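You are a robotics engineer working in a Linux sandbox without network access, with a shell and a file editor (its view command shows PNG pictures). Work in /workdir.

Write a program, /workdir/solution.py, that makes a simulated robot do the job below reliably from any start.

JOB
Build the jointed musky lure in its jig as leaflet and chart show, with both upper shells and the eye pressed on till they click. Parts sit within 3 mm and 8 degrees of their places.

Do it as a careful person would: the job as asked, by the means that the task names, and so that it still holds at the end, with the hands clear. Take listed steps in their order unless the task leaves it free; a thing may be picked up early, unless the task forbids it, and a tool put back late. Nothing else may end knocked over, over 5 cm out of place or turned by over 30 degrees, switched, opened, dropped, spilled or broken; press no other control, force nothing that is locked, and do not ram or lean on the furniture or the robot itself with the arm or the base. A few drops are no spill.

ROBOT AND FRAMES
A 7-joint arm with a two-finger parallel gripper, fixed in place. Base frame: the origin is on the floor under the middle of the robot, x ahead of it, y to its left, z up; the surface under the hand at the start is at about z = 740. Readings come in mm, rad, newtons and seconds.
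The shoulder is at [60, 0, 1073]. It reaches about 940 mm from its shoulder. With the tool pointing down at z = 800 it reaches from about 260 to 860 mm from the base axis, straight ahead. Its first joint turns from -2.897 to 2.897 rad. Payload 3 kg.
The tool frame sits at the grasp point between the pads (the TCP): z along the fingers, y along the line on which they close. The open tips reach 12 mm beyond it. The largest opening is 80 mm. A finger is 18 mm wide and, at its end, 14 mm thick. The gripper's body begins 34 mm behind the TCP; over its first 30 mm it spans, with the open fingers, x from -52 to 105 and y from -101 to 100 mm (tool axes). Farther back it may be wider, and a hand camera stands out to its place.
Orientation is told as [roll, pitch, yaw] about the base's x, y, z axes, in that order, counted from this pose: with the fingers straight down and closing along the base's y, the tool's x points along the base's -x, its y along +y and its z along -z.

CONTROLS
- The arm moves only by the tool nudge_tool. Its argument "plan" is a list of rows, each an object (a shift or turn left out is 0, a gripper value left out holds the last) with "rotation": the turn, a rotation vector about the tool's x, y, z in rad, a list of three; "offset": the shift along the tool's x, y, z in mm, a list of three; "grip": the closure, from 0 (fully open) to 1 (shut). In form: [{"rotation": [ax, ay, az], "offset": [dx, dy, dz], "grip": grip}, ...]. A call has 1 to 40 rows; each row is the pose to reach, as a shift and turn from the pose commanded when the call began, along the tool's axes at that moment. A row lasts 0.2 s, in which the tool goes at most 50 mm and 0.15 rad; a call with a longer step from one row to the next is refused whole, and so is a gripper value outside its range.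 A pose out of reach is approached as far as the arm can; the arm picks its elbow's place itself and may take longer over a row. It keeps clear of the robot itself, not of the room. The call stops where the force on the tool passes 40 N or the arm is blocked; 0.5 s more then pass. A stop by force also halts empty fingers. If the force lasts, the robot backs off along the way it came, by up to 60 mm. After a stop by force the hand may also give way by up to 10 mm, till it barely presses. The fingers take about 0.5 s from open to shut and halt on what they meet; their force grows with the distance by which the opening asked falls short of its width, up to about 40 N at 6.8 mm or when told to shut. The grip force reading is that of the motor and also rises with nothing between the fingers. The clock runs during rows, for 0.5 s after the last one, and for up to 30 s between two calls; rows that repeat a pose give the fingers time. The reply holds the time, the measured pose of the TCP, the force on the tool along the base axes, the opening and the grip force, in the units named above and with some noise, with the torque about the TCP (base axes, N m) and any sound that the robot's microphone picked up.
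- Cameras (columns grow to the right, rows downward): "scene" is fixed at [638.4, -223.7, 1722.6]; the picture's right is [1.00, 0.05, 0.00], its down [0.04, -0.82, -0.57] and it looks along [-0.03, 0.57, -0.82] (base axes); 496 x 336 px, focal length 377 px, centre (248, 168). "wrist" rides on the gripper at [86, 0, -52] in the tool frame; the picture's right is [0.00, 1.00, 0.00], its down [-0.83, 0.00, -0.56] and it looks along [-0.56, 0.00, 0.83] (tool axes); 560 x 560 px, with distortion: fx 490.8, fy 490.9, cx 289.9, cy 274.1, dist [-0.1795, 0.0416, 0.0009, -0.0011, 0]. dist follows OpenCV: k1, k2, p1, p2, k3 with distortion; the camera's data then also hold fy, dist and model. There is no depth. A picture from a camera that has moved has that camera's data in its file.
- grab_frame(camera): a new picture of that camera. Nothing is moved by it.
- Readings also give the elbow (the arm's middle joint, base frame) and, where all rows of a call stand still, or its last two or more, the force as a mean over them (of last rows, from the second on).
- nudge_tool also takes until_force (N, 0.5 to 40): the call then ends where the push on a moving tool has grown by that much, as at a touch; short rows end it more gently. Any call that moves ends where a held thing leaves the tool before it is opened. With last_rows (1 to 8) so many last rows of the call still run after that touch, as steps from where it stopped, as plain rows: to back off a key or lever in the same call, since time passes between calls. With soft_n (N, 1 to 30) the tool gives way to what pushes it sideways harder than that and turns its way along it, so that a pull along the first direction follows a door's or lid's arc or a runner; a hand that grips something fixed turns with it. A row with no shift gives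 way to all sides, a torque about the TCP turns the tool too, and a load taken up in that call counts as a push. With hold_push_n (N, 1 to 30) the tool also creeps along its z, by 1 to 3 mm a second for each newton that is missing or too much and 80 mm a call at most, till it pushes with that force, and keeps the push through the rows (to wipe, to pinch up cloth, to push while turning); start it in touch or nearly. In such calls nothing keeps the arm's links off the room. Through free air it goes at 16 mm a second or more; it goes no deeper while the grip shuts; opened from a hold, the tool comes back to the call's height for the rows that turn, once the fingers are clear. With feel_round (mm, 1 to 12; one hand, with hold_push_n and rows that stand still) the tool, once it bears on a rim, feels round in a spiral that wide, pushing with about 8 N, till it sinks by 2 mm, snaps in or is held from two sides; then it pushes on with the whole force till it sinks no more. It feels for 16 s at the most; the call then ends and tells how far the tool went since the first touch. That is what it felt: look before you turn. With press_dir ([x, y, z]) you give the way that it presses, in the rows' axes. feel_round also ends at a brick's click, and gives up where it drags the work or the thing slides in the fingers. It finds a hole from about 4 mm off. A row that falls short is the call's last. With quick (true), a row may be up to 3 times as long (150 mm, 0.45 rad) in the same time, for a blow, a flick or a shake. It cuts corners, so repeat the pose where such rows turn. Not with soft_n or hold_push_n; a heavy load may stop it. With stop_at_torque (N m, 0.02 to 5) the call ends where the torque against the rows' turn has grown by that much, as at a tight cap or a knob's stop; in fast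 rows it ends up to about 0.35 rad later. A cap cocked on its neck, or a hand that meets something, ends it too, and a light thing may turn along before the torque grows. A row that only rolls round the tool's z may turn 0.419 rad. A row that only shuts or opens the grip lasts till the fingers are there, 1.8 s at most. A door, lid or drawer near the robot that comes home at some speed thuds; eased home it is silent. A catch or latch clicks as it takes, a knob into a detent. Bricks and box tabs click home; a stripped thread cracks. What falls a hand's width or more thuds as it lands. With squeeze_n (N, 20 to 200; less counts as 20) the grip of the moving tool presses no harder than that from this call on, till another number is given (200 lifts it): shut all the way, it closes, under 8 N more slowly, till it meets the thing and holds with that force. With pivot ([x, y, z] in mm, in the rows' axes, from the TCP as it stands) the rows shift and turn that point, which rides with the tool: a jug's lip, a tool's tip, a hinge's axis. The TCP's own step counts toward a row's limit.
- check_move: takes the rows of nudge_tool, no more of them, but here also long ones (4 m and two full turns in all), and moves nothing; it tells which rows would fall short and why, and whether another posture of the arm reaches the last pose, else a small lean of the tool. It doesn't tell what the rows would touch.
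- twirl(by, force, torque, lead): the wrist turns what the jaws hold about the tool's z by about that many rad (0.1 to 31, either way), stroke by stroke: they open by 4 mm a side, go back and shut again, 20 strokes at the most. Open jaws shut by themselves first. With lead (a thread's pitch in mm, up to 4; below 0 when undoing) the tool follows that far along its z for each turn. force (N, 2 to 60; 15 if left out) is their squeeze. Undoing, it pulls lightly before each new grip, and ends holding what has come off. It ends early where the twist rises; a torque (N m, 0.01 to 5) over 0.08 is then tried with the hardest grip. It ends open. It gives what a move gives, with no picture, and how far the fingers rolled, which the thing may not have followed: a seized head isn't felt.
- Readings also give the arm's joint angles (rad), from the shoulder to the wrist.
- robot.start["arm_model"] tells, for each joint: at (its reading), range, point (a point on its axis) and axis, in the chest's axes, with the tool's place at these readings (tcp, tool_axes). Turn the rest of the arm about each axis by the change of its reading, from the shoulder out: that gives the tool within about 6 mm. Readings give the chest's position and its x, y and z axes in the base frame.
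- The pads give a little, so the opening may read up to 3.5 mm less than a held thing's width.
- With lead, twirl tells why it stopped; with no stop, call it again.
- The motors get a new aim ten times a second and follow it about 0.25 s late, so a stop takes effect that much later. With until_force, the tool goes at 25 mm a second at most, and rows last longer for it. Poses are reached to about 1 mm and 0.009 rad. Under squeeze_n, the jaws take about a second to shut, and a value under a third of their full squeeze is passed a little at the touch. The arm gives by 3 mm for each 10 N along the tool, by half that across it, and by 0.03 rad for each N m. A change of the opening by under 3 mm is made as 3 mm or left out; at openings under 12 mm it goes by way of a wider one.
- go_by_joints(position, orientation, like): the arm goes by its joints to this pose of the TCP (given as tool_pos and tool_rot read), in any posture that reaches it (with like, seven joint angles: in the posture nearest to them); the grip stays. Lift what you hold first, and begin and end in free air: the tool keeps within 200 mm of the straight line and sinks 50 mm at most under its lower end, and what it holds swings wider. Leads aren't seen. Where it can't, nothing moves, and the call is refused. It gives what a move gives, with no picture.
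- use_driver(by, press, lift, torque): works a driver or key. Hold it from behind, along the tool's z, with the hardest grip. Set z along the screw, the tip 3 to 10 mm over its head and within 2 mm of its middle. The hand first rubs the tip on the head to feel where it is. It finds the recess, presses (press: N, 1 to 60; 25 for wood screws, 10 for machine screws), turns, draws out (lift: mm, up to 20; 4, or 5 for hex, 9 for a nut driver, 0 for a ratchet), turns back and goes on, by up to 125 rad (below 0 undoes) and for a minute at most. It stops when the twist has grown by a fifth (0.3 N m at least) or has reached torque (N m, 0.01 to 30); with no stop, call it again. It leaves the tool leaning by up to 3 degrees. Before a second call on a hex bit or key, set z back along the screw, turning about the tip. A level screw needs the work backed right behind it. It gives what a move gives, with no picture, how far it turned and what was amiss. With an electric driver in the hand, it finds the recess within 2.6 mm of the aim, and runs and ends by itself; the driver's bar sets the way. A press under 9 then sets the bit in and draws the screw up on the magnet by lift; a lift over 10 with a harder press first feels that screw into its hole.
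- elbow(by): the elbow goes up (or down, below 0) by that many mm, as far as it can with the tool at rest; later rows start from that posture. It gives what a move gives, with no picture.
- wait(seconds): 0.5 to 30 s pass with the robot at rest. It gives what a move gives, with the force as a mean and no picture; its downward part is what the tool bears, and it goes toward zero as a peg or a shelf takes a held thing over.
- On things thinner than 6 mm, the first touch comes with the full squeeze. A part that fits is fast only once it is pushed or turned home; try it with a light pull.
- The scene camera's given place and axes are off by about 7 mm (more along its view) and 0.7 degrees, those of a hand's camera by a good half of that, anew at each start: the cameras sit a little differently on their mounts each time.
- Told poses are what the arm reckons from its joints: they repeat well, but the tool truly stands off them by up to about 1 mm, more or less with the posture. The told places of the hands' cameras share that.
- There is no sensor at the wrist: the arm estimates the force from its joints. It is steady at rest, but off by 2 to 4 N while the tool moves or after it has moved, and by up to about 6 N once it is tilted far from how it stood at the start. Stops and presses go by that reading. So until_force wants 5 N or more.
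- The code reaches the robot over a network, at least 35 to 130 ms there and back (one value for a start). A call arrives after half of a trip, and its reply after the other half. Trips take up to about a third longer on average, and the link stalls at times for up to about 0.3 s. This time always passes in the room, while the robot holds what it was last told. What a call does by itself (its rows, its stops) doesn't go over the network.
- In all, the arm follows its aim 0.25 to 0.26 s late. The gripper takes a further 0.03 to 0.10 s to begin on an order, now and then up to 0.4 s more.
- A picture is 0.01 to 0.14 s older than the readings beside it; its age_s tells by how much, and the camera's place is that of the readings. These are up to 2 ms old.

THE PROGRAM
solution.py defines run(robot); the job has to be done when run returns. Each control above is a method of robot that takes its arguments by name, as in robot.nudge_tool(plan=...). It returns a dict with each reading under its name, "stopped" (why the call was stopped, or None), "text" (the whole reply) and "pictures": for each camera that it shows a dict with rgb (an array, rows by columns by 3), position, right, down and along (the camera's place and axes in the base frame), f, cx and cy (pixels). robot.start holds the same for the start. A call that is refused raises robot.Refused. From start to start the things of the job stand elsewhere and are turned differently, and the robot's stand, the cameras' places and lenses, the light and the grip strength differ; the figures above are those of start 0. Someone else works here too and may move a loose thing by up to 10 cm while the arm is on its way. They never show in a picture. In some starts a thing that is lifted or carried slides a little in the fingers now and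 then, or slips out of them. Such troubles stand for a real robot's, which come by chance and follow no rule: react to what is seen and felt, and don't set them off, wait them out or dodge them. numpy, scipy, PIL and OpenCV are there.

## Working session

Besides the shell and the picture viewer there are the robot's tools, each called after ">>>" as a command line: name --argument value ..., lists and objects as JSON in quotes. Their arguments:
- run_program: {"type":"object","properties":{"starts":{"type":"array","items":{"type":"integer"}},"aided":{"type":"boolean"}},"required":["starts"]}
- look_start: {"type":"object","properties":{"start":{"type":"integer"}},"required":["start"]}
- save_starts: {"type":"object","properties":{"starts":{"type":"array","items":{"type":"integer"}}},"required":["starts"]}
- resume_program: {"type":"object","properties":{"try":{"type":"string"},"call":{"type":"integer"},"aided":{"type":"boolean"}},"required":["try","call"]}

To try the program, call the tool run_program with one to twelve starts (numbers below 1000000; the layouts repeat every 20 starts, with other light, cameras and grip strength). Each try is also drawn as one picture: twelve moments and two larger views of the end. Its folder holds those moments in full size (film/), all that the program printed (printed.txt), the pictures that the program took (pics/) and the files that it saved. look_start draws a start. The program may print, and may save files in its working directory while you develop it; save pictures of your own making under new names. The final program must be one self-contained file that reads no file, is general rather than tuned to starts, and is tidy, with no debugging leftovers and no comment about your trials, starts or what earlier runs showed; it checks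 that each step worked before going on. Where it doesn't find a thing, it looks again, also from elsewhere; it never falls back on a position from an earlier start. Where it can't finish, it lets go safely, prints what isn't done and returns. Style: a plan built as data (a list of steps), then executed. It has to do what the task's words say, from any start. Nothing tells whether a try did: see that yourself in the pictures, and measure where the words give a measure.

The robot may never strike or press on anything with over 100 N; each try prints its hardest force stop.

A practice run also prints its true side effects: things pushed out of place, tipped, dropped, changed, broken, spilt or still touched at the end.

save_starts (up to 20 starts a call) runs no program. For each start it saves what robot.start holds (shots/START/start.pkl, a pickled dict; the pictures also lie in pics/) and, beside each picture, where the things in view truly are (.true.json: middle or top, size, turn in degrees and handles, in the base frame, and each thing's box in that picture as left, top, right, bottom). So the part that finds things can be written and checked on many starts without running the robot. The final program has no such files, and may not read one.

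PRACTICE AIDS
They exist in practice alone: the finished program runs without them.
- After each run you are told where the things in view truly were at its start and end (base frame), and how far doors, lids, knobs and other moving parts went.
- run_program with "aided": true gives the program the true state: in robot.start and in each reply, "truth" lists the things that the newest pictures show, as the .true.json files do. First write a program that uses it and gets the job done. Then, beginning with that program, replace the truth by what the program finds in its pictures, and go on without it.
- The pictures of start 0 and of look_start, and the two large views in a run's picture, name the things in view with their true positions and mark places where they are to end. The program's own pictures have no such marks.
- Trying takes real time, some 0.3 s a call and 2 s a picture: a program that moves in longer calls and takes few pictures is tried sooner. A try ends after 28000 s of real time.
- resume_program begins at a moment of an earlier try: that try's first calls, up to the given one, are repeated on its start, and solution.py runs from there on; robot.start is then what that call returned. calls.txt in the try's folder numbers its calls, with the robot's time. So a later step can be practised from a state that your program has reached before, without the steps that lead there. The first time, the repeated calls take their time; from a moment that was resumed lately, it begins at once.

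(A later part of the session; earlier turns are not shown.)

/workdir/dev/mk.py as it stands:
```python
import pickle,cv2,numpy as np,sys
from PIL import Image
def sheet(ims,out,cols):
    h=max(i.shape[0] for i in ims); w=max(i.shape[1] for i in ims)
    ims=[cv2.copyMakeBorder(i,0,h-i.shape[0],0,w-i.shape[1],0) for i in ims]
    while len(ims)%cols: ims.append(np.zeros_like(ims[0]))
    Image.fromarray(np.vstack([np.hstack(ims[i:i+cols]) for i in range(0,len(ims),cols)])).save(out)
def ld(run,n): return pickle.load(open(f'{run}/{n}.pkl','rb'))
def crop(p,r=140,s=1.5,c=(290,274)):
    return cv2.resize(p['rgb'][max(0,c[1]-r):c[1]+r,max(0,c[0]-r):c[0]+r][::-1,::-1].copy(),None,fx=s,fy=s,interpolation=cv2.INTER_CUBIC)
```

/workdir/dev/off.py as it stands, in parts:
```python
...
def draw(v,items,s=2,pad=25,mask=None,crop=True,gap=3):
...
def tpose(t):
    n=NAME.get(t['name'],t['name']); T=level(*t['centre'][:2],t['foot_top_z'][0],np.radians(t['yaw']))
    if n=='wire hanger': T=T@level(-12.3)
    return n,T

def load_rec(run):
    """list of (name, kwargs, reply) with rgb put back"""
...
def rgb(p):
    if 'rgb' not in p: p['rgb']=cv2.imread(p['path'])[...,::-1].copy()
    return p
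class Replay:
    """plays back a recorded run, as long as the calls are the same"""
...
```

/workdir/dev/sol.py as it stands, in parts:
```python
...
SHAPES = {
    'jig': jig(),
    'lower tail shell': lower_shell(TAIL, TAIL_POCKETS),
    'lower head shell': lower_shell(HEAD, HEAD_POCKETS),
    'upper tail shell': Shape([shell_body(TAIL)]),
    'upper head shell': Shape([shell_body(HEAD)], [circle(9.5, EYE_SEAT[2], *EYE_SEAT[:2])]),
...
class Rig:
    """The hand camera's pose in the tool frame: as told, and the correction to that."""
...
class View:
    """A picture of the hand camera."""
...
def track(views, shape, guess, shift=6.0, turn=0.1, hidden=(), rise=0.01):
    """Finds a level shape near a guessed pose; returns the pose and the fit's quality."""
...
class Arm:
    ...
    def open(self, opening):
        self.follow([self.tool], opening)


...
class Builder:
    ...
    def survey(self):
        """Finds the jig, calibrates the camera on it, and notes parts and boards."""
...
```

```bash
cd /workdir; cat > dev/lg.sh <<'EOF'
#!/bin/sh
# dev/lg.sh run [from [to]] : log without moves
grep -v '  mv \|  snap \| stock ' runs/$1/log.txt | sed 's/  */ /g; s/\[ /[/g; s/ \]/]/g' | awk -F'[][ ]' -v a=${2:-0} -v b=${3:-99999} '$2>=a && $2<=b' | cut -c1-170
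EOF
cat > dev/mv.sh <<'EOF'
#!/bin/sh
grep -v ' stock ' runs/$1/log.txt | sed 's/  */ /g; s/\[ /[/g; s/ \]/]/g' | awk -F'[][ ]' -v a=${2:-0} -v b=${3:-99999} '$2>=a && $2<=b' | cut -c1-230
EOF
chmod +x dev/*.sh; dev/mv.sh 011_start0 22 42; dev/lg.sh 011_start16 22 42; dev/lg.sh 011_start3
```

```text
[22 35s] snap [-1.4 0.7 0.]
[22 35s] calibrated 0.79 [526.38 428.58] -45.04 [-1.95 3.66 -8.91] [-0.25 0.02 -0.03] [86.55 -0.1 -52.34] [-0.62 0.54 0.]
[22 35s] ===== lower tail shell
[22 35s] choose lower tail shell [281.49 740.52] cost 0.42 direct True open 60.4 [0. 0. -36.55]
[23 47s] mv [276.5 736.4 809.9] err [1.4 0.7 -1.1] F [-0.1, 0.7, -0.5] w 60.0 q 0.39 0.82
[24 47s] snap [-0.1 0.3 -0.]
[24 47s] look lower tail shell 0.46 moved [0.45 -2.06] -0.29 | true [-0.1 0.5] dz 0.0 dyaw -0 tilt 0
[25 48s] mv [276. 733.6 788.2] err [0.5 -0. 0.2] F [0.5, 1.4, 1.2] w 60.0 q 0.38 0.82
[26 50s] mv [275.1 734. 756.9] err [-0.4 0.4 0.9] F [1.7, 1.0, 0.3] w 60.0 q 0.37 0.81
[27 52s] mv [274.8 733.5 756.5] err [-0.3 -0.5 -0.4] F [0.2, 0.9, 0.0] w 37.5 q 0.37 0.81
[28 52s] snap [-0.2 0.1 0.]
[28 52s] shut 37.5 38.4 0.45 [-0.98 1.48 0.47] 0.02 | true [0. 2.1] dz 0.0 dyaw -0 tilt 0
[29 53s] mv [275.3 733.4 776.1] err [0.7 -0.2 -0.4] F [0.3, 1.1, -0.6] w 37.5 q 0.38 0.81
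[30 57s] mv [468.5 489.3 802.] err [0.5 0.4 -0.5] F [0.2, -1.1, 0.7] w 37.8 q 0.68 -1.04
[31 57s] snap [-0.3 -0.1 0.1]
[31 57s] in hand 0.29 0.45 [-0.56 -0.89 -0.01] -1.33 | true [-1.9 1.8] dz 0.6 dyaw -1 tilt 1
[32 59s] mv [468.3 489.4 786.5] err [0.3 0.5 -0.] F [1.7, 1.3, 0.8] w 37.8 q 0.66 -1.03
[33 62s] mv [467.3 488.6 767.9] err [-0.4 0.2 3.4] F [0.6, 0.9, 0.8] w 37.5 q 0.63 -1.01 stopped in row 12: the force on the tool changed by as much as was asked; the commanded pose now lies on the row's line, as far along as the 
[33 62s] proud -0.62
[34 64s] mv [467.5 487.4 768.1] err [0.2 -1.2 0.2] F [3.5, 0.6, -0.5] w 46.5 q 0.63 -1.01
[35 65s] mv [467.2 487.7 822.2] err [0.2 0.1 -0.9] F [1.1, 1.4, 0.3] w 46.5 q 0.7 -1.05
[36 65s] snap [-0.5 0.2 0.3]
[36 65s] check lower tail shell 0.34 [-0.47 -0.17] -0.44 | true [-0.8 1.2] dz 0.0 dyaw -0 tilt 0
[36 65s] TROUBLE the lower tail shell does not sit in its place
[37 67s] mv [467.5 488. 847.9] err [0.8 0.1 0.4] F [1.1, -0.3, -0.1] w 46.5 q 0.73 -1.07
[38 71s] mv [398.3 405. 949.8] err [0.5 -0.3 -0.2] F [1.6, 2.3, 0.7] w 79.5 q 0.63 0.12
[39 71s] snap [-0.3 0.1 0.]
[40 74s] mv [46.2 430.6 1014.] err [0.2 0.9 -1.] F [1.9, 2.4, 1.0] w 79.5 q 0.88 -0.3
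[41 74s] snap [-0. 0.3 -0.]
[42 77s] mv [173.7 414.8 1015.1] err [0. 0.1 0.1] F [1.2, 2.3, 0.3] w 79.5 q 0.76 -0.25
[22 37s] calibrated 0.8 [563.46 392.2] -44.95 [-0.04 0.16 1.64] [0.47 0.14 -0.16] [86.35 0.12 -52.03] [0.91 -0.09 0.45]
[22 37s] ===== lower tail shell
[22 37s] choose lower tail shell [244.98 746.57] cost 0.39 direct True open 60.4 [0. 0. -22.2]
[24 48s] look lower tail shell 0.46 moved [0.89 -1.92] -0.15 | true [1.9 -0.4] dz 0.0 dyaw -0 tilt 0
[28 53s] shut 37.7 38.4 0.42 [-1.01 -1.05 -0.26] 0.41 | true [2.6 0.3] dz 0.0 dyaw 0 tilt 0
[31 59s] in hand 0.42 0.42 [0. 0.1 -0.] 0.07 | true [1.1 0.9] dz 0.3 dyaw -0 tilt 0
[33 64s] proud 0.05
[36 67s] check lower tail shell 0.32 [-0.04 0.15] -0.36 | true [1.6 0.1] dz 0.0 dyaw -0 tilt 0
[36 67s] TROUBLE the lower tail shell does not sit in its place
[22 35s] calibrated 0.86 [526.33 429.63] -44.9 [1.11 7.9 -10.] [-0.18 -0.1 0.26] [88.17 -0.03 -50.56] [-0.14 0.68 0.64]
[22 35s] ===== lower tail shell
[22 35s] choose lower tail shell [229.29 652.52] cost 0.46 direct True open 60.4 [0. 0. -45.88]
[24 48s] look lower tail shell 0.42 moved [-0.02 -0.62] 0.1 | true [-0.7 1.9] dz 0.0 dyaw 0 tilt 0
[28 52s] shut 37.7 38.4 0.3 [-0.69 -0.26 -0.34] -1.6 | true [-0. 1.6] dz 0.0 dyaw -1 tilt 0
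[29 53s] TROUBLE the lower tail shell is not in the fingers
[32 57s] choose lower tail shell [229.08 652.59] cost 0.46 direct True open 60.4 [0. 0. -45.75]
[34 61s] look lower tail shell 0.35 moved [0.17 -0.85] 0.52 | true [-0.7 1.7] dz 0.0 dyaw 1 tilt 0
[36 64s] choose lower tail shell [228.99 652.92] cost 0.46 direct True open 60.4 [0. 0. -45.77]
[38 67s] look lower tail shell 0.47 moved [-0.05 -0.58] 0.03 | true [-1.1 2.3] dz 0.0 dyaw 0 tilt 0
[42 72s] shut 37.4 38.4 0.29 [-0.79 -0.33 0.71] -1.44 | true [0.9 1.] dz 0.0 dyaw -1 tilt 0
[43 73s] TROUBLE the lower tail shell is not in the fingers
[46 77s] choose lower tail shell [234. 643.52] cost 0.45 direct True open 60.4 [0. 0. -45.52]
[48 81s] look lower tail shell 0.35 moved [-0.12 -0.51] 0.41 | true [-1.1 2.] dz 0.0 dyaw 0 tilt 0
[50 84s] choose lower tail shell [234.19 643.59] cost 0.45 direct True open 60.4 [0. 0. -45.55]
[52 87s] look lower tail shell 0.36 moved [0.01 -0.31] 0.2 | true [-0.8 2.3] dz 0.0 dyaw 0 tilt 0
[54 90s] choose lower tail shell [234.1 643.6] cost 0.45 direct True open 60.4 [0. 0. -45.54]
[56 94s] look lower tail shell 0.46 moved [-0.19 -0.38] -0.0 | true [-1.1 2.2] dz 0.0 dyaw -0 tilt 0
[60 98s] shut 37.4 38.4 0.41 [0.31 -0.51 0.54] -0.4 | true [1. 0.9] dz 0.0 dyaw -0 tilt 0
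[63 104s] in hand 0.37 0.41 [0.02 0.05 -0.] 0.1 | true [-1.1 2.7] dz 0.1 dyaw 0 tilt 0
[65 108s] proud 0.33
[68 111s] check lower tail shell 0.46 [-0.09 -0.41] -0.02 | true [-1.6 0.9] dz 0.0 dyaw 0 tilt 0
[68 111s] ===== lower head shell
[68 111s] choose lower head shell [271.85 435.97] cost 9.77 direct False open 64.37 [0. 25. 93.26]
[70 115s] look lower head shell 0.06 moved [7.63 -2.15] -2.45 | true [-26.5 7.8] dz 0.0 dyaw 178 tilt 0
[120 185s] choose lower head shell [306.79 428.14] cost 0.41 direct True open 75.98 [0. 0. 103.93]
[122 197s] look lower head shell 0.36 moved [-1.98 -0.8] 0.59 | true [-1.2 1.3] dz 0.0 dyaw 1 tilt 0
[124 202s] choose lower head shell [306.49 428.36] cost 5.81 direct False open 64.37 [-0. 15. -68.03]
[126 206s] look lower head shell 0.74 moved [1.87 -1.22] -0.41 | true [2.4 1.1] dz 0.0 dyaw -0 tilt 0
[130 210s] shut 39.5 42.37 0.38 [-0.47 0.44 -0.19] 0.35 | true [3.3 1.2] dz 0.0 dyaw -1 tilt 0
[135 221s] choose lower head shell [127.97 505.45] cost 0.54 direct True open 75.98 [0. 0. 142.01]
[137 227s] look lower head shell 0.45 moved [-2.87 -3.15] 0.79 | true [-1.9 0.3] dz 0.0 dyaw -0 tilt 0
[137 227s] choose lower head shell [125.09 502.3] cost 0.55 direct True open 75.98 [0. 0. 142.53]
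[139 229s] look lower head shell 0.39 moved [0.43 -0.1] 0.34 | true [-1.5 0.2] dz 0.0 dyaw 0 tilt 0
[189 302s] choose lower head shell [126.35 504.77] cost 0.55 direct True open 75.98 [0. 0. 142.4]
[191 316s] look lower head shell 0.3 moved [-0.1 -2.67] 0.14 | true [-0.7 0.1] dz 0.0 dyaw -0 tilt 0
[193 321s] TROUBLE there is no room to take the lower head shell
[196 325s] choose lower head shell [126.2 505.37] cost 0.55 direct True open 75.98 [0. 0. 142.37]
[198 331s] look lower head shell 0.44 moved [0.06 -3.39] -0.19 | true [-0.7 -0.] dz 0.0 dyaw -0 tilt 0
[202 336s] shut 52.8 53.98 0.32 [-1.46 -0.69 0.46] 0.72 | true [-2.3 -1.1] dz 0.0 dyaw 0 tilt 0
[203 337s] TROUBLE the lower head shell is not in the fingers
[206 344s] choose lower head shell [127.2 504.23] cost 0.55 direct True open 75.98 [0. 0. 142.56]
[208 349s] look lower head shell 0.42 moved [-0.88 -2.69] 0.49 | true [-0.7 -0.5] dz 0.0 dyaw 0 tilt 0
[210 355s] choose lower head shell [126.94 504.11] cost 5.06 direct False open 64.37 [0. 15. -32.91]
[212 358s] look lower head shell 0.78 moved [1.68 -0.19] 0.37 | true [1.6 1.9] dz 0.0 dyaw 0 tilt 0
[216 363s] shut 39.5 42.37 0.37 [-0.35 1.55 -1.07] -0.55 | true [1.2 3.6] dz 0.0 dyaw -0 tilt 0
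[221 372s] choose lower head shell [104.19 658.52] cost 0.53 direct True open 75.98 [0. 0. 138.8]
[223 379s] look lower head shell 0.41 moved [-1.27 -3.91] 0.32 | true [-0.1 -0.4] dz 0.0 dyaw -0 tilt 0
[273 450s] choose lower head shell [102.81 657.81] cost 0.54 direct True open 75.98 [0. 0. 139.38]
[275 464s] look lower head shell 0.23 moved [-0.51 -2.43] -0.62 | true [-0.7 0.4] dz 0.0 dyaw -0 tilt 0
[277 469s] choose lower head shell [102.77 657.15] cost 5.3 direct False open 64.37 [0. 15. -36.9]
[279 473s] look lower head shell 0.79 moved [1.58 -0.23] 0.28 | true [1.3 1.9] dz 0.0 dyaw 0 tilt 0
[283 477s] shut 39.8 42.37 0.39 [-0.67 1.78 0.05] -0.95 | true [1.1 3.3] dz 0.0 dyaw -0 tilt 0
[288 487s] choose lower head shell [94.15 508.86] cost 0.53 direct True open 75.98 [0. 0. 138.8]
[290 493s] look lower head shell 0.44 moved [-3.03 -2.51] 0.63 | true [-1.9 0.3] dz 0.0 dyaw 0 tilt 0
[290 493s] choose lower head shell [91.12 506.34] cost 0.53 direct True open 75.98 [0. 0. 139.11]
[292 495s] look lower head shell 0.45 moved [0.34 -0.1] 0.3 | true [-1.5 0.2] dz 0.0 dyaw 1 tilt 0
[296 500s] shut 52.8 53.98 0.35 [-1.22 -0.27 0.46] -0.08 | true [-1.8 0.] dz 0.0 dyaw 1 tilt 0
[299 506s] in hand 0.35 0.35 [-0.1 -0.17 -0.] -0.17 | true [-1.5 3.3] dz 0.5 dyaw 1 tilt 0
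[301 511s] proud 0.37
[304 514s] check lower head shell 0.42 [0.02 0.6] -0.2 | true [-0.6 2.3] dz 0.0 dyaw -0 tilt 0
[304 514s] ===== joint link
[304 514s] choose joint link [296.77 792.3] cost 1.93 direct False open 27.8 [-0. -10. 5.9]
[306 518s] look joint link 0.76 moved [1.86 4.48] -0.02 | true [-0.4 2.8] dz 0.0 dyaw -180 tilt 0
[306 518s] choose joint link [298.63 796.79] cost 1.98 direct False open 27.8 [0. -10. 5.91]
[308 520s] look joint link 0.72 moved [-0.11 0.23] -0.02 | true [-0.5 3.] dz 0.0 dyaw -180 tilt 0
[312 524s] shut 10.9 11.8 0.43 [-2.09 0.46 0.56] 0.33 | true [0. 5.2] dz 0.0 dyaw 180 tilt 0
[317 534s] choose joint link [266.33 595.25] cost 0.29 direct True open 72.0 [0. 0. 83.83]
[319 537s] look joint link 0.63 moved [-1.16 -3.64] 0.34 | true [-1.8 1.6] dz 0.0 dyaw -180 tilt 0
[319 537s] choose joint link [265.17 591.61] cost 0.29 direct True open 72.0 [0. 0. 84.18]
[321 539s] look joint link 0.67 moved [0.35 -0.08] 0.02 | true [-1.5 1.5] dz 0.0 dyaw -180 tilt 0
[325 544s] shut 48.4 50.0 0.53 [-1.45 -0.29 0.04] -0.12 | true [-2.1 1.8] dz 0.0 dyaw 180 tilt 0
[328 550s] in hand 0.68 0.53 [1.11 0.74 -0.] -5.56 | true [0.1 2.] dz 1.1 dyaw 180 tilt 0
[328 550s] refit lower head shell 0.58 [0.87 -0.23] -0.09 | true [0.3 2.1] dz 0.0 dyaw -0 tilt 0
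[328 550s] refit lower tail shell 0.48 [1.3 1.09] -0.11 | true [-0.3 2.] dz 0.0 dyaw -0 tilt 0
[330 553s] proud 9.1
[331 564s] proud after feeling 5.4
[331 564s] TROUBLE the joint link does not go in
[336 574s] choose joint link [425.97 355.2] cost 0.27 direct True open 72.0 [0. 0. 5.07]
[338 576s] look joint link 0.65 moved [-6.05 -5.18] -8.75 | true [-0.1 2.] dz 0.0 dyaw 179 tilt 0
[338 576s] choose joint link [419.92 350.01] cost 0.3 direct True open 72.0 [0. 0. -3.73]
[340 578s] look joint link 0.68 moved [0.21 -0.1] 0.03 | true [0.1 1.9] dz 0.0 dyaw 180 tilt 0
[344 582s] shut 48.4 50.0 0.57 [-0.91 -0.29 -0.06] 0.22 | true [2.1 2.6] dz 0.0 dyaw 180 tilt 0
[347 586s] in hand 0.56 0.57 [-0.04 0.21 -0.] -0.27 | true [1.4 3.1] dz 0.2 dyaw 180 tilt 0
[347 586s] refit lower head shell 0.55 [-0.71 0.41] 0.89 | true [0.6 2.5] dz 0.0 dyaw -0 tilt 0
[347 586s] refit lower tail shell 0.4 [-0.01 0.78] -0.73 | true [0.7 2.7] dz 0.0 dyaw -1 tilt 0
[349 590s] proud 1.99
[352 593s] check joint link 0.46 [0.46 0.6] -2.24 | true [1.4 2.3] dz 0.0 dyaw 178 tilt 3
[352 593s] ===== rattle chamber
[352 593s] choose rattle chamber [630.23 462.99] cost 0.13 direct True open 32.95 [0. 0. 35.93]
[354 595s] look rattle chamber 0.81 moved [-1.6 -0.31] 0.0 | true [-0.4 2.7] dz 0.0 dyaw 27 tilt 0
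[358 599s] shut 15.3 16.95 0.56 [-0.91 0. 0.25] 0.0 | true [1. 3.2] dz 0.0 dyaw 27 tilt 0
[361 603s] in hand 0.58 0.56 [0.01 0.05 -0.] 0.0 | true [-1.5 4.] dz 0.2 dyaw 28 tilt 0
[361 603s] refit lower head shell 0.44 [-0.6 0.51] 0.8 | true [-0. 3.] dz 0.0 dyaw 1 tilt 0
[363 607s] proud 0.28
[366 610s] check rattle chamber 0.71 [1.8 0.] 0.0 | true [-0.4 2.6] dz 0.0 dyaw 28 tilt 0
[366 610s] ===== small slug
[366 610s] choose small slug [607.85 138.37] cost 0.13 direct True open 30.84 [0. 0. 45.82]
[368 613s] look small slug 0.81 moved [-0.6 0.54] 0.0 | true [0.3 1.9] dz 0.0 dyaw -3 tilt 0
[372 617s] shut 13.5 14.84 0.59 [-0.81 0.63 0.34] 0.0 | true [1.1 2.9] dz 0.0 dyaw -4 tilt 0
[374 621s] TROUBLE the move was stopped
[409 668s] choose small slug [585.89 264.11] cost 4.38 direct True open 30.84 [0. -10. 18.39]
[411 676s] look small slug 0.82 moved [0.49 1.14] 0.0 | true [0.4 2.2] dz 0.0 dyaw -33 tilt 0
[415 680s] shut 13.0 14.84 0.55 [-1.02 0.1 0.98] 0.0 | true [1.8 4.1] dz 0.0 dyaw -33 tilt 0
[418 686s] in hand 0.51 0.55 [0.01 -0.02 -0.] -0.0 | true [-2.7 3.5] dz -0.2 dyaw -33 tilt 0
[418 686s] refit lower tail shell 0.44 [-2.7 0.08] -0.13 | true [-2. 2.] dz 0.0 dyaw -0 tilt 0
[420 690s] proud 0.39
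[423 693s] check small slug 0.72 [1.51 -0.4] -0.0 | true [-1.8 2.6] dz 0.0 dyaw -33 tilt 0
[423 693s] ===== large slug
[423 693s] choose large slug [424.31 289.47] cost 0.03 direct True open 35.95 [0. 0. 36.53]
[425 696s] look large slug 0.78 moved [-0.21 0.43] -0.0 | true [0.1 1.9] dz 0.0 dyaw 20 tilt 0
[429 700s] shut 17.9 19.95 0.52 [-1.17 -0.16 -0.15] -0.0 | true [0.3 3.5] dz 0.0 dyaw 20 tilt 0
[432 704s] in hand 0.55 0.52 [0.04 0.01 -0.] -0.0 | true [-0.3 3.4] dz -0.4 dyaw 20 tilt 0
[432 704s] refit lower head shell 0.58 [1.14 -1.51] -0.9 | true [0.1 1.5] dz 0.0 dyaw -0 tilt 0
[434 708s] proud 0.37
[437 711s] check large slug 0.67 [-0.18 -0.18] -0.0 | true [0. 3.1] dz 0.0 dyaw 21 tilt 0
[437 711s] ===== wire hanger
[437 711s] choose wire hanger [575.19 500.06] cost 0.52 direct True open 27.8 [0. 0. 74.23]
[439 714s] look wire hanger 0.78 moved [-1.02 0.33] -0.29 | true [-0.8 1.8] dz 0.0 dyaw 2 tilt 0
[443 718s] shut 10.4 11.8 0.63 [-1.48 0.17 0.34] 0.88 | true [-1.6 3.4] dz 0.0 dyaw 2 tilt 0
[446 723s] in hand 0.66 0.63 [0.04 -0.27 0.] 0.7 | true [-3.3 -0.6] dz 0.4 dyaw 3 tilt 0
[446 723s] refit lower tail shell 0.44 [1.11 -1.2] 0.5 | true [-1.9 0.8] dz 0.0 dyaw 0 tilt 0
[448 726s] proud 7.64
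[449 730s] proud after feeling 0.24
[452 732s] check wire hanger 0.74 [0.47 0.46] -1.46 | true [-1.6 0.5] dz 0.0 dyaw 1 tilt 0
[452 732s] ===== wire hanger
[452 732s] choose wire hanger [323.91 633.32] cost 0.57 direct True open 28.0 [0. 0. 161.38]
[454 735s] look wire hanger 0.79 moved [-0.7 -1.75] -2.35 | true [-0.9 0.1] dz -0.0 dyaw -2 tilt 0
[458 739s] shut 9.9 12.0 0.64 [-0.85 0.14 0.14] -1.24 | true [-2.5 -0.9] dz 0.0 dyaw -3 tilt 0
[461 744s] in hand 0.69 0.64 [-0. -0.21 0.] -0.01 | true [-2.2 3.4] dz 0.0 dyaw -3 tilt 0
[461 744s] refit lower tail shell 0.48 [-0.03 -0.27] -1.11 | true [-1. 0.6] dz 0.0 dyaw 0 tilt 0
[463 748s] proud 0.38
[466 751s] check wire hanger 0.73 [0.81 0.71] 0.54 | true [-2.1 2.] dz 0.0 dyaw -2 tilt 0
[466 751s] ===== wire hanger
[466 751s] choose wire hanger [335.56 749.55] cost 2.02 direct True open 27.8 [0. 5. 114.79]
[468 754s] look wire hanger 0.67 moved [-0.94 -1.96] -0.45 | true [-1.3 1.] dz -0.0 dyaw -1 tilt 0
[472 758s] shut 10.4 11.8 0.55 [-0.39 0.19 -0.53] 1.88 | true [-2.2 0.9] dz 1.0 dyaw 1 tilt 2
[474 762s] TROUBLE the move was stopped
[477 768s] choose wire hanger [491.51 554.77] cost 2.7 direct True open 27.8 [-0. 10. -32.31]
[479 770s] look wire hanger 0.53 moved [0.65 0.1] 2.58 | true [1.5 2.7] dz -0.0 dyaw 5 tilt 11
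[483 774s] shut 10.4 11.8 0.4 [2.02 0.28 1.47] -2.2 | true [3.5 2.7] dz 1.0 dyaw 8 tilt 14
[486 779s] in hand 0.42 0.4 [0.16 -0.13 0.03] 0.35 | true [4.4 -0.5] dz 0.3 dyaw 9 tilt 14
[486 779s] refit lower head shell 0.35 [0.25 -0.09] 0.63 | true [0.4 1.4] dz 0.0 dyaw 0 tilt 0
[488 783s] proud 0.22
[491 786s] check wire hanger 0.66 [-0.64 -0.63] -7.16 | true [1.6 1.1] dz 0.0 dyaw 1 tilt 6
[491 786s] ===== wire hanger
[491 786s] choose wire hanger [358.43 813.68] cost 4.22 direct False open 27.8 [0. 35. 167.95]
[493 794s] look wire hanger 0.74 moved [-1. -2.56] 1.84 | true [-0.3 1.] dz 0.0 dyaw -0 tilt 0
[497 798s] shut 10.7 11.8 0.52 [-0.01 0.66 -1.07] 0.79 | true [-1. -0.9] dz 0.0 dyaw 1 tilt 0
[502 809s] choose wire hanger [340.6 663.07] cost 0.08 direct True open 27.8 [0. 0. 53.39]
[504 812s] look wire hanger 0.7 moved [1. 1.71] 1.43 | true [-1.6 2.4] dz -0.0 dyaw 2 tilt 0
[508 816s] shut 10.4 11.8 0.55 [-1.96 0.25 -0.36] -2.43 | true [-2.4 3.] dz 1.0 dyaw -0 tilt 3
[511 822s] in hand 0.62 0.55 [3.29 0.13 0.01] 4.2 | true [-0.6 1.3] dz 2.7 dyaw -0 tilt 1
[511 822s] TROUBLE the wire hanger has slid in the fingers
[516 832s] choose wire hanger [532.91 260.69] cost 0.03 direct True open 27.8 [0. 0. 46.9]
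[518 834s] look wire hanger 0.75 moved [-1.08 -1.41] 5.08 | true [0.4 2.5] dz -0.0 dyaw 1 tilt 0
[522 838s] shut 9.9 11.8 0.72 [-0.28 0.33 0.75] -0.85 | true [-0.7 3.6] dz -0.0 dyaw 0 tilt 0
[525 842s] in hand 0.66 0.72 [0.03 -0.05 -0.] -0.07 | true [-0.4 3.8] dz -0.2 dyaw -0 tilt 0
[525 842s] refit lower head shell 0.55 [-1.6 0.02] -0.55 | true [-0.5 1.5] dz 0.0 dyaw 0 tilt 0
[527 846s] proud 0.44
[530 848s] check wire hanger 0.71 [0.31 -0.03] 0.49 | true [0.2 2.4] dz 0.0 dyaw 1 tilt 0
[530 848s] ===== diving lip
[530 848s] choose block with lip [718.5 435.35] cost 0.23 direct True open 20.0 [0. 0. 40.43]
[532 852s] look block with lip 0.69 moved [-0.77 -0.83] -0.09 | true [-1.3 1.5] dz 0.0 dyaw 0 tilt 0
[532 852s] choose block with lip [717.72 434.52] cost 0.12 direct True open 20.0 [0. 0. 40.37]
[534 856s] look block with lip 0.83 moved [0.64 0.9] -0.08 | true [-0.6 2.4] dz 0.0 dyaw 0 tilt 0
[538 860s] shut 3.1 4.0 0.88 [-2.01 0.27 0.23] -1.23 | true [0.1 3.1] dz -1.0 dyaw -1 tilt 0
[541 865s] in hand 0.84 0.88 [-0.04 0.06 -0.] 0.31 | true [1.7 2.8] dz 0.0 dyaw -0 tilt 0
[541 865s] refit lower head shell 0.59 [1.52 0.09] 0.23 | true [1.1 1.6] dz 0.0 dyaw 0 tilt 0
[543 869s] proud -0.61
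[546 872s] check diving lip 0.78 [-2.19 -0.28] 0.94 | true [-1.3 1.1] dz 0.0 dyaw 0 tilt 0
[546 872s] ===== upper tail shell
[546 872s] choose upper tail shell [724.52 177.92] cost 0.39 direct True open 60.4 [0. 0. 109.93]
[548 876s] look upper tail shell 0.55 moved [-0.68 -0.31] 0.33 | true [-1.2 1.6] dz 0.0 dyaw 1 tilt 0
[552 880s] shut 37.4 38.4 0.66 [-0.3 1.17 -0.51] -0.08 | true [-1.2 1.5] dz 0.0 dyaw 1 tilt 0
[555 886s] in hand 0.57 0.66 [0.05 -1.34 0.] -0.18 | true [-1.1 2.6] dz 0.6 dyaw -0 tilt 0
[557 890s] proud 2.82
[560 893s] check upper tail shell 0.39 [0.12 0.72] 2.1 | true [-0.8 2.3] dz -1.0 dyaw 1 tilt 0
[564 899s] ===== upper head shell
[564 899s] choose upper head shell [805.35 294.87] cost 5.56 direct False open 64.37 [0. 15. 98.28]
[566 903s] look upper head shell 0.04 moved [0.65 0.55] -0.01 | true [-23. 36.4] dz -0.0 dyaw -180 tilt 0
[618 977s] choose upper head shell [829.04 261.03] cost 4.25 direct False open 80.0 [0. 20. 120.77]
[620 988s] look upper head shell 0.61 moved [-0.71 -0.89] -0.1 | true [-0.7 1.1] dz 0.0 dyaw 1 tilt 0
[624 993s] shut 53.3 60.16 0.44 [-0.79 -0.06 -0.31] 14.23 | true [-1.1 0.3] dz 0.0 dyaw 0 tilt 1
[626 997s] TROUBLE the move was stopped
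[629 1004s] choose upper head shell [680.78 121.2] cost 10.01 direct False open 64.37 [0. 25. -46.61]
[631 1007s] look upper head shell 0.85 moved [-0.02 -1.26] 0.49 | true [0.8 -0.1] dz -0.0 dyaw 1 tilt 0
[635 1012s] shut 0.0 42.37 0.06 [1.91 2.08 1.28] 3.3 | true [38.2 -20.1] dz -0.0 dyaw -2 tilt 0
[636 1013s] TROUBLE the upper head shell is not in the fingers
[639 1017s] TROUBLE there is no room to take the upper head shell
[642 1021s] choose upper head shell [642.11 145.16] cost 0.51 direct True open 75.98 [0. 0. 131.47]
[644 1027s] look upper head shell 0.46 moved [-0.55 -0.63] 0.54 | true [-0.4 1.5] dz 0.0 dyaw 1 tilt 0
[648 1032s] shut 53.3 53.98 0.29 [-0.12 -0.33 -0.78] -0.53 | true [-0.4 2.2] dz 0.0 dyaw 0 tilt 0
[649 1033s] TROUBLE the upper head shell is not in the fingers
[652 1039s] TROUBLE there is no room to take the upper head shell
[655 1043s] choose upper head shell [642.52 145.06] cost 0.51 direct True open 75.98 [0. 0. 131.8]
[657 1049s] look upper head shell 0.43 moved [-1.14 -1.04] 0.37 | true [-0.6 1.] dz 0.0 dyaw 1 tilt 0
[661 1053s] shut 52.8 53.98 0.37 [0.04 0.6 0.83] 0.11 | true [-1.1 1.] dz 0.0 dyaw 1 tilt 0
[664 1058s] in hand 0.23 0.37 [-1.21 0.02 0.] 0.42 | true [-0.6 0.6] dz -0.4 dyaw 1 tilt 0
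[666 1062s] proud 7.06
[667 1066s] proud after feeling 1.56
[670 1068s] check upper head shell 0.48 [-0.04 0.37] -0.23 | true [0. 3.] dz -1.0 dyaw 0 tilt 3
[675 1079s] ===== glass eye
[675 1079s] choose glass eye [504.02 307.98] cost 0.58 direct True open 30.84 [0. -5. 25.3]
[677 1082s] look glass eye 0.95 moved [-0.62 0.11] -0.0 | true [-0.6 2.1] dz 0.0 dyaw -158 tilt 0
[681 1086s] shut 13.5 14.84 0.88 [-0.41 -0.06 0.45] -0.0 | true [0.4 1.9] dz 0.0 dyaw -159 tilt 0
[684 1090s] in hand 0.87 0.88 [0.01 0.02 -0.] -0.0 | true [0.5 2.8] dz -0.1 dyaw -159 tilt 0
[684 1090s] refit upper head shell 0.62 [0.51 0.11] 0.4 | true [0.5 2.1] dz 0.0 dyaw 0 tilt 0
[686 1094s] proud 0.94
[690 1100s] check glass eye 0.94 [-0.88 -0.44] -0.0 | true [-0.3 2.1] dz 0.2 dyaw -160 tilt 0
```

```bash
cd /workdir && cat >> dev/off.py <<'EOF'
class Run:
    """views of a recorded run, with its calibration"""
    def __init__(s,name):
        s.dir=f'/workdir/runs/{name}'; s.rec=load_rec(s.dir); f=f'{s.dir}/rig.pkl'
        if not os.path.exists(f):
            b=Builder(Replay(s.dir)); b.survey(); pickle.dump((b.arm.rig.told,b.arm.rig.correction,b.arm.bias,b.colour,b.built[0].pose),open(f,'wb'))
        s.rig=Rig(); s.rig.told,s.rig.correction,s.bias,s.colour,s.jig=pickle.load(open(f,'rb'))
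    def view(s,i):
        w=[L['gripper_width'] for n,k,L in s.rec[:i+1] if 'gripper_width' in L][-1]
        return View(rgb(s.rec[i][2]['pictures']['wrist']),s.rig,w)
    def truth(s,i,name):
        return [tpose(t)[1] for t in s.rec[i][2]['truth'] if tpose(t)[0]==name]
def show(ims,cols):
    if os.path.exists('/workdir/dev/a.png'): os.remove('/workdir/dev/a.png')
    sheet(ims,'/workdir/dev/a.png',cols)
EOF
cat > dev/t12.py <<'EOF'
from off import *
ims=[]
for r,i,n in (('011_start3',24,'lower tail shell'),('011_start3',28,'lower tail shell'),('011_start16',36,'lower tail shell'),('011_start3',198,'lower head shell'),('011_start3',202,'lower head shell'),('011_start3',648,'upper head shell')):
    R=Run(r); v=R.view(i); T0=R.truth(i,n)[0]
    T,q=track([v],SHAPES[n],T0,4,0.04); T2,q2=track([v],SHAPES[n],T0,4,0.04,rise=2)
    print(r,i,n,round(q,2),(T-T0)[:3,3],round(q2,2),(T2-T0)[:3,3])
    ims.append(draw(v,[(SHAPES[n],T)],s=1,crop=False))
show(ims,3)
EOF
python3 dev/t12.py
```

```text
011_start3 24 lower tail shell 0.37 [-0.51  1.82  0.  ] 0.88 [-1.32  1.03  2.54]
011_start3 28 lower tail shell 0.3 [-0.03  1.61  0.  ] 0.8 [-1.51  1.28  2.21]
011_start16 36 lower tail shell 0.4 [ 1.36 -0.17  0.  ] 0.78 [ 2.4  -0.96  2.17]
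011_start3 198 lower head shell 0.42 [-1.56  0.35  0.  ] 0.9 [0.03 1.58 2.14]
011_start3 202 lower head shell 0.37 [1.87 3.   0.  ] 0.39 [1.56 2.4  0.6 ]
011_start3 648 upper head shell 0.49 [-0.99  1.13  0.  ] 0.7 [-0.19  1.28  1.76]
```

View /workdir/dev/a.png

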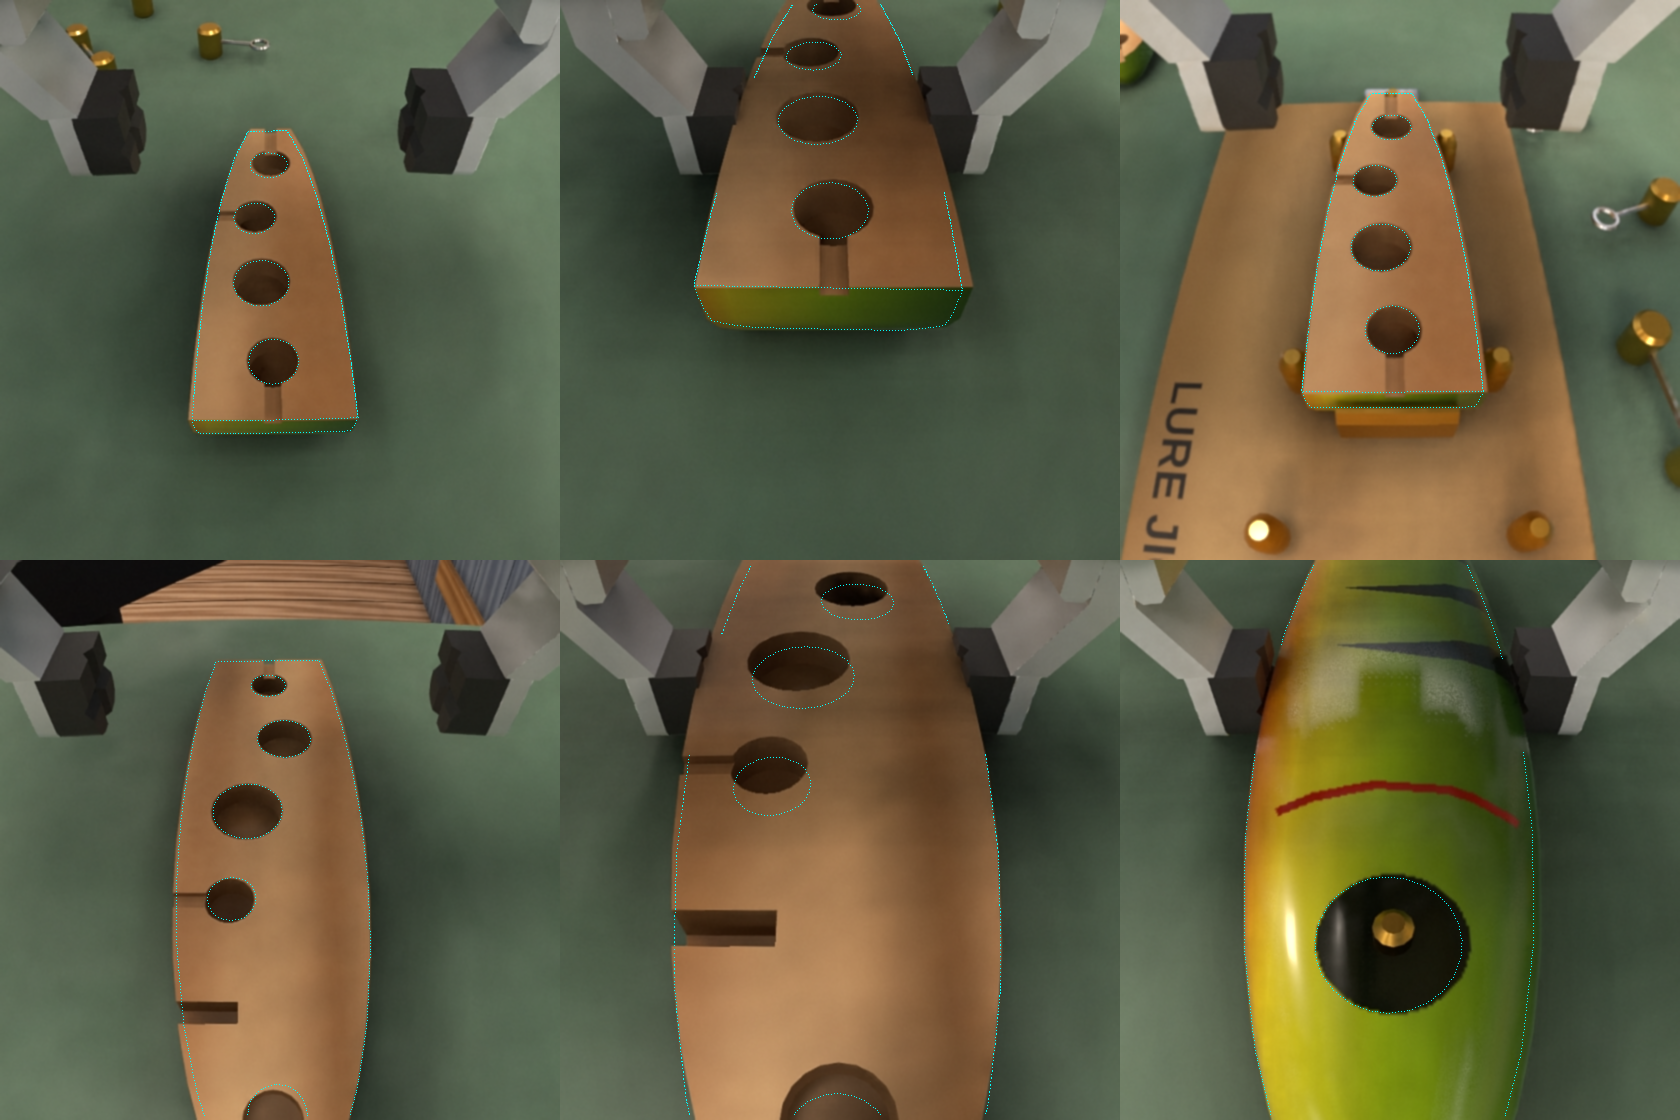

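```bash
cd /workdir && cat > dev/t13.py <<'EOF'
from off import *
R=Run('011_start16'); ims=[]
for i in (16,18):
    v=R.view(i); im=draw(v,[(SHAPES['jig'],R.jig)],s=3,crop=False,gap=5); ims.append(im)
show([ims[0][100:1000,400:1300],ims[1][400:1300,0:900]],2)
EOF
python3 dev/t13.py
```

```text
(no output)
```

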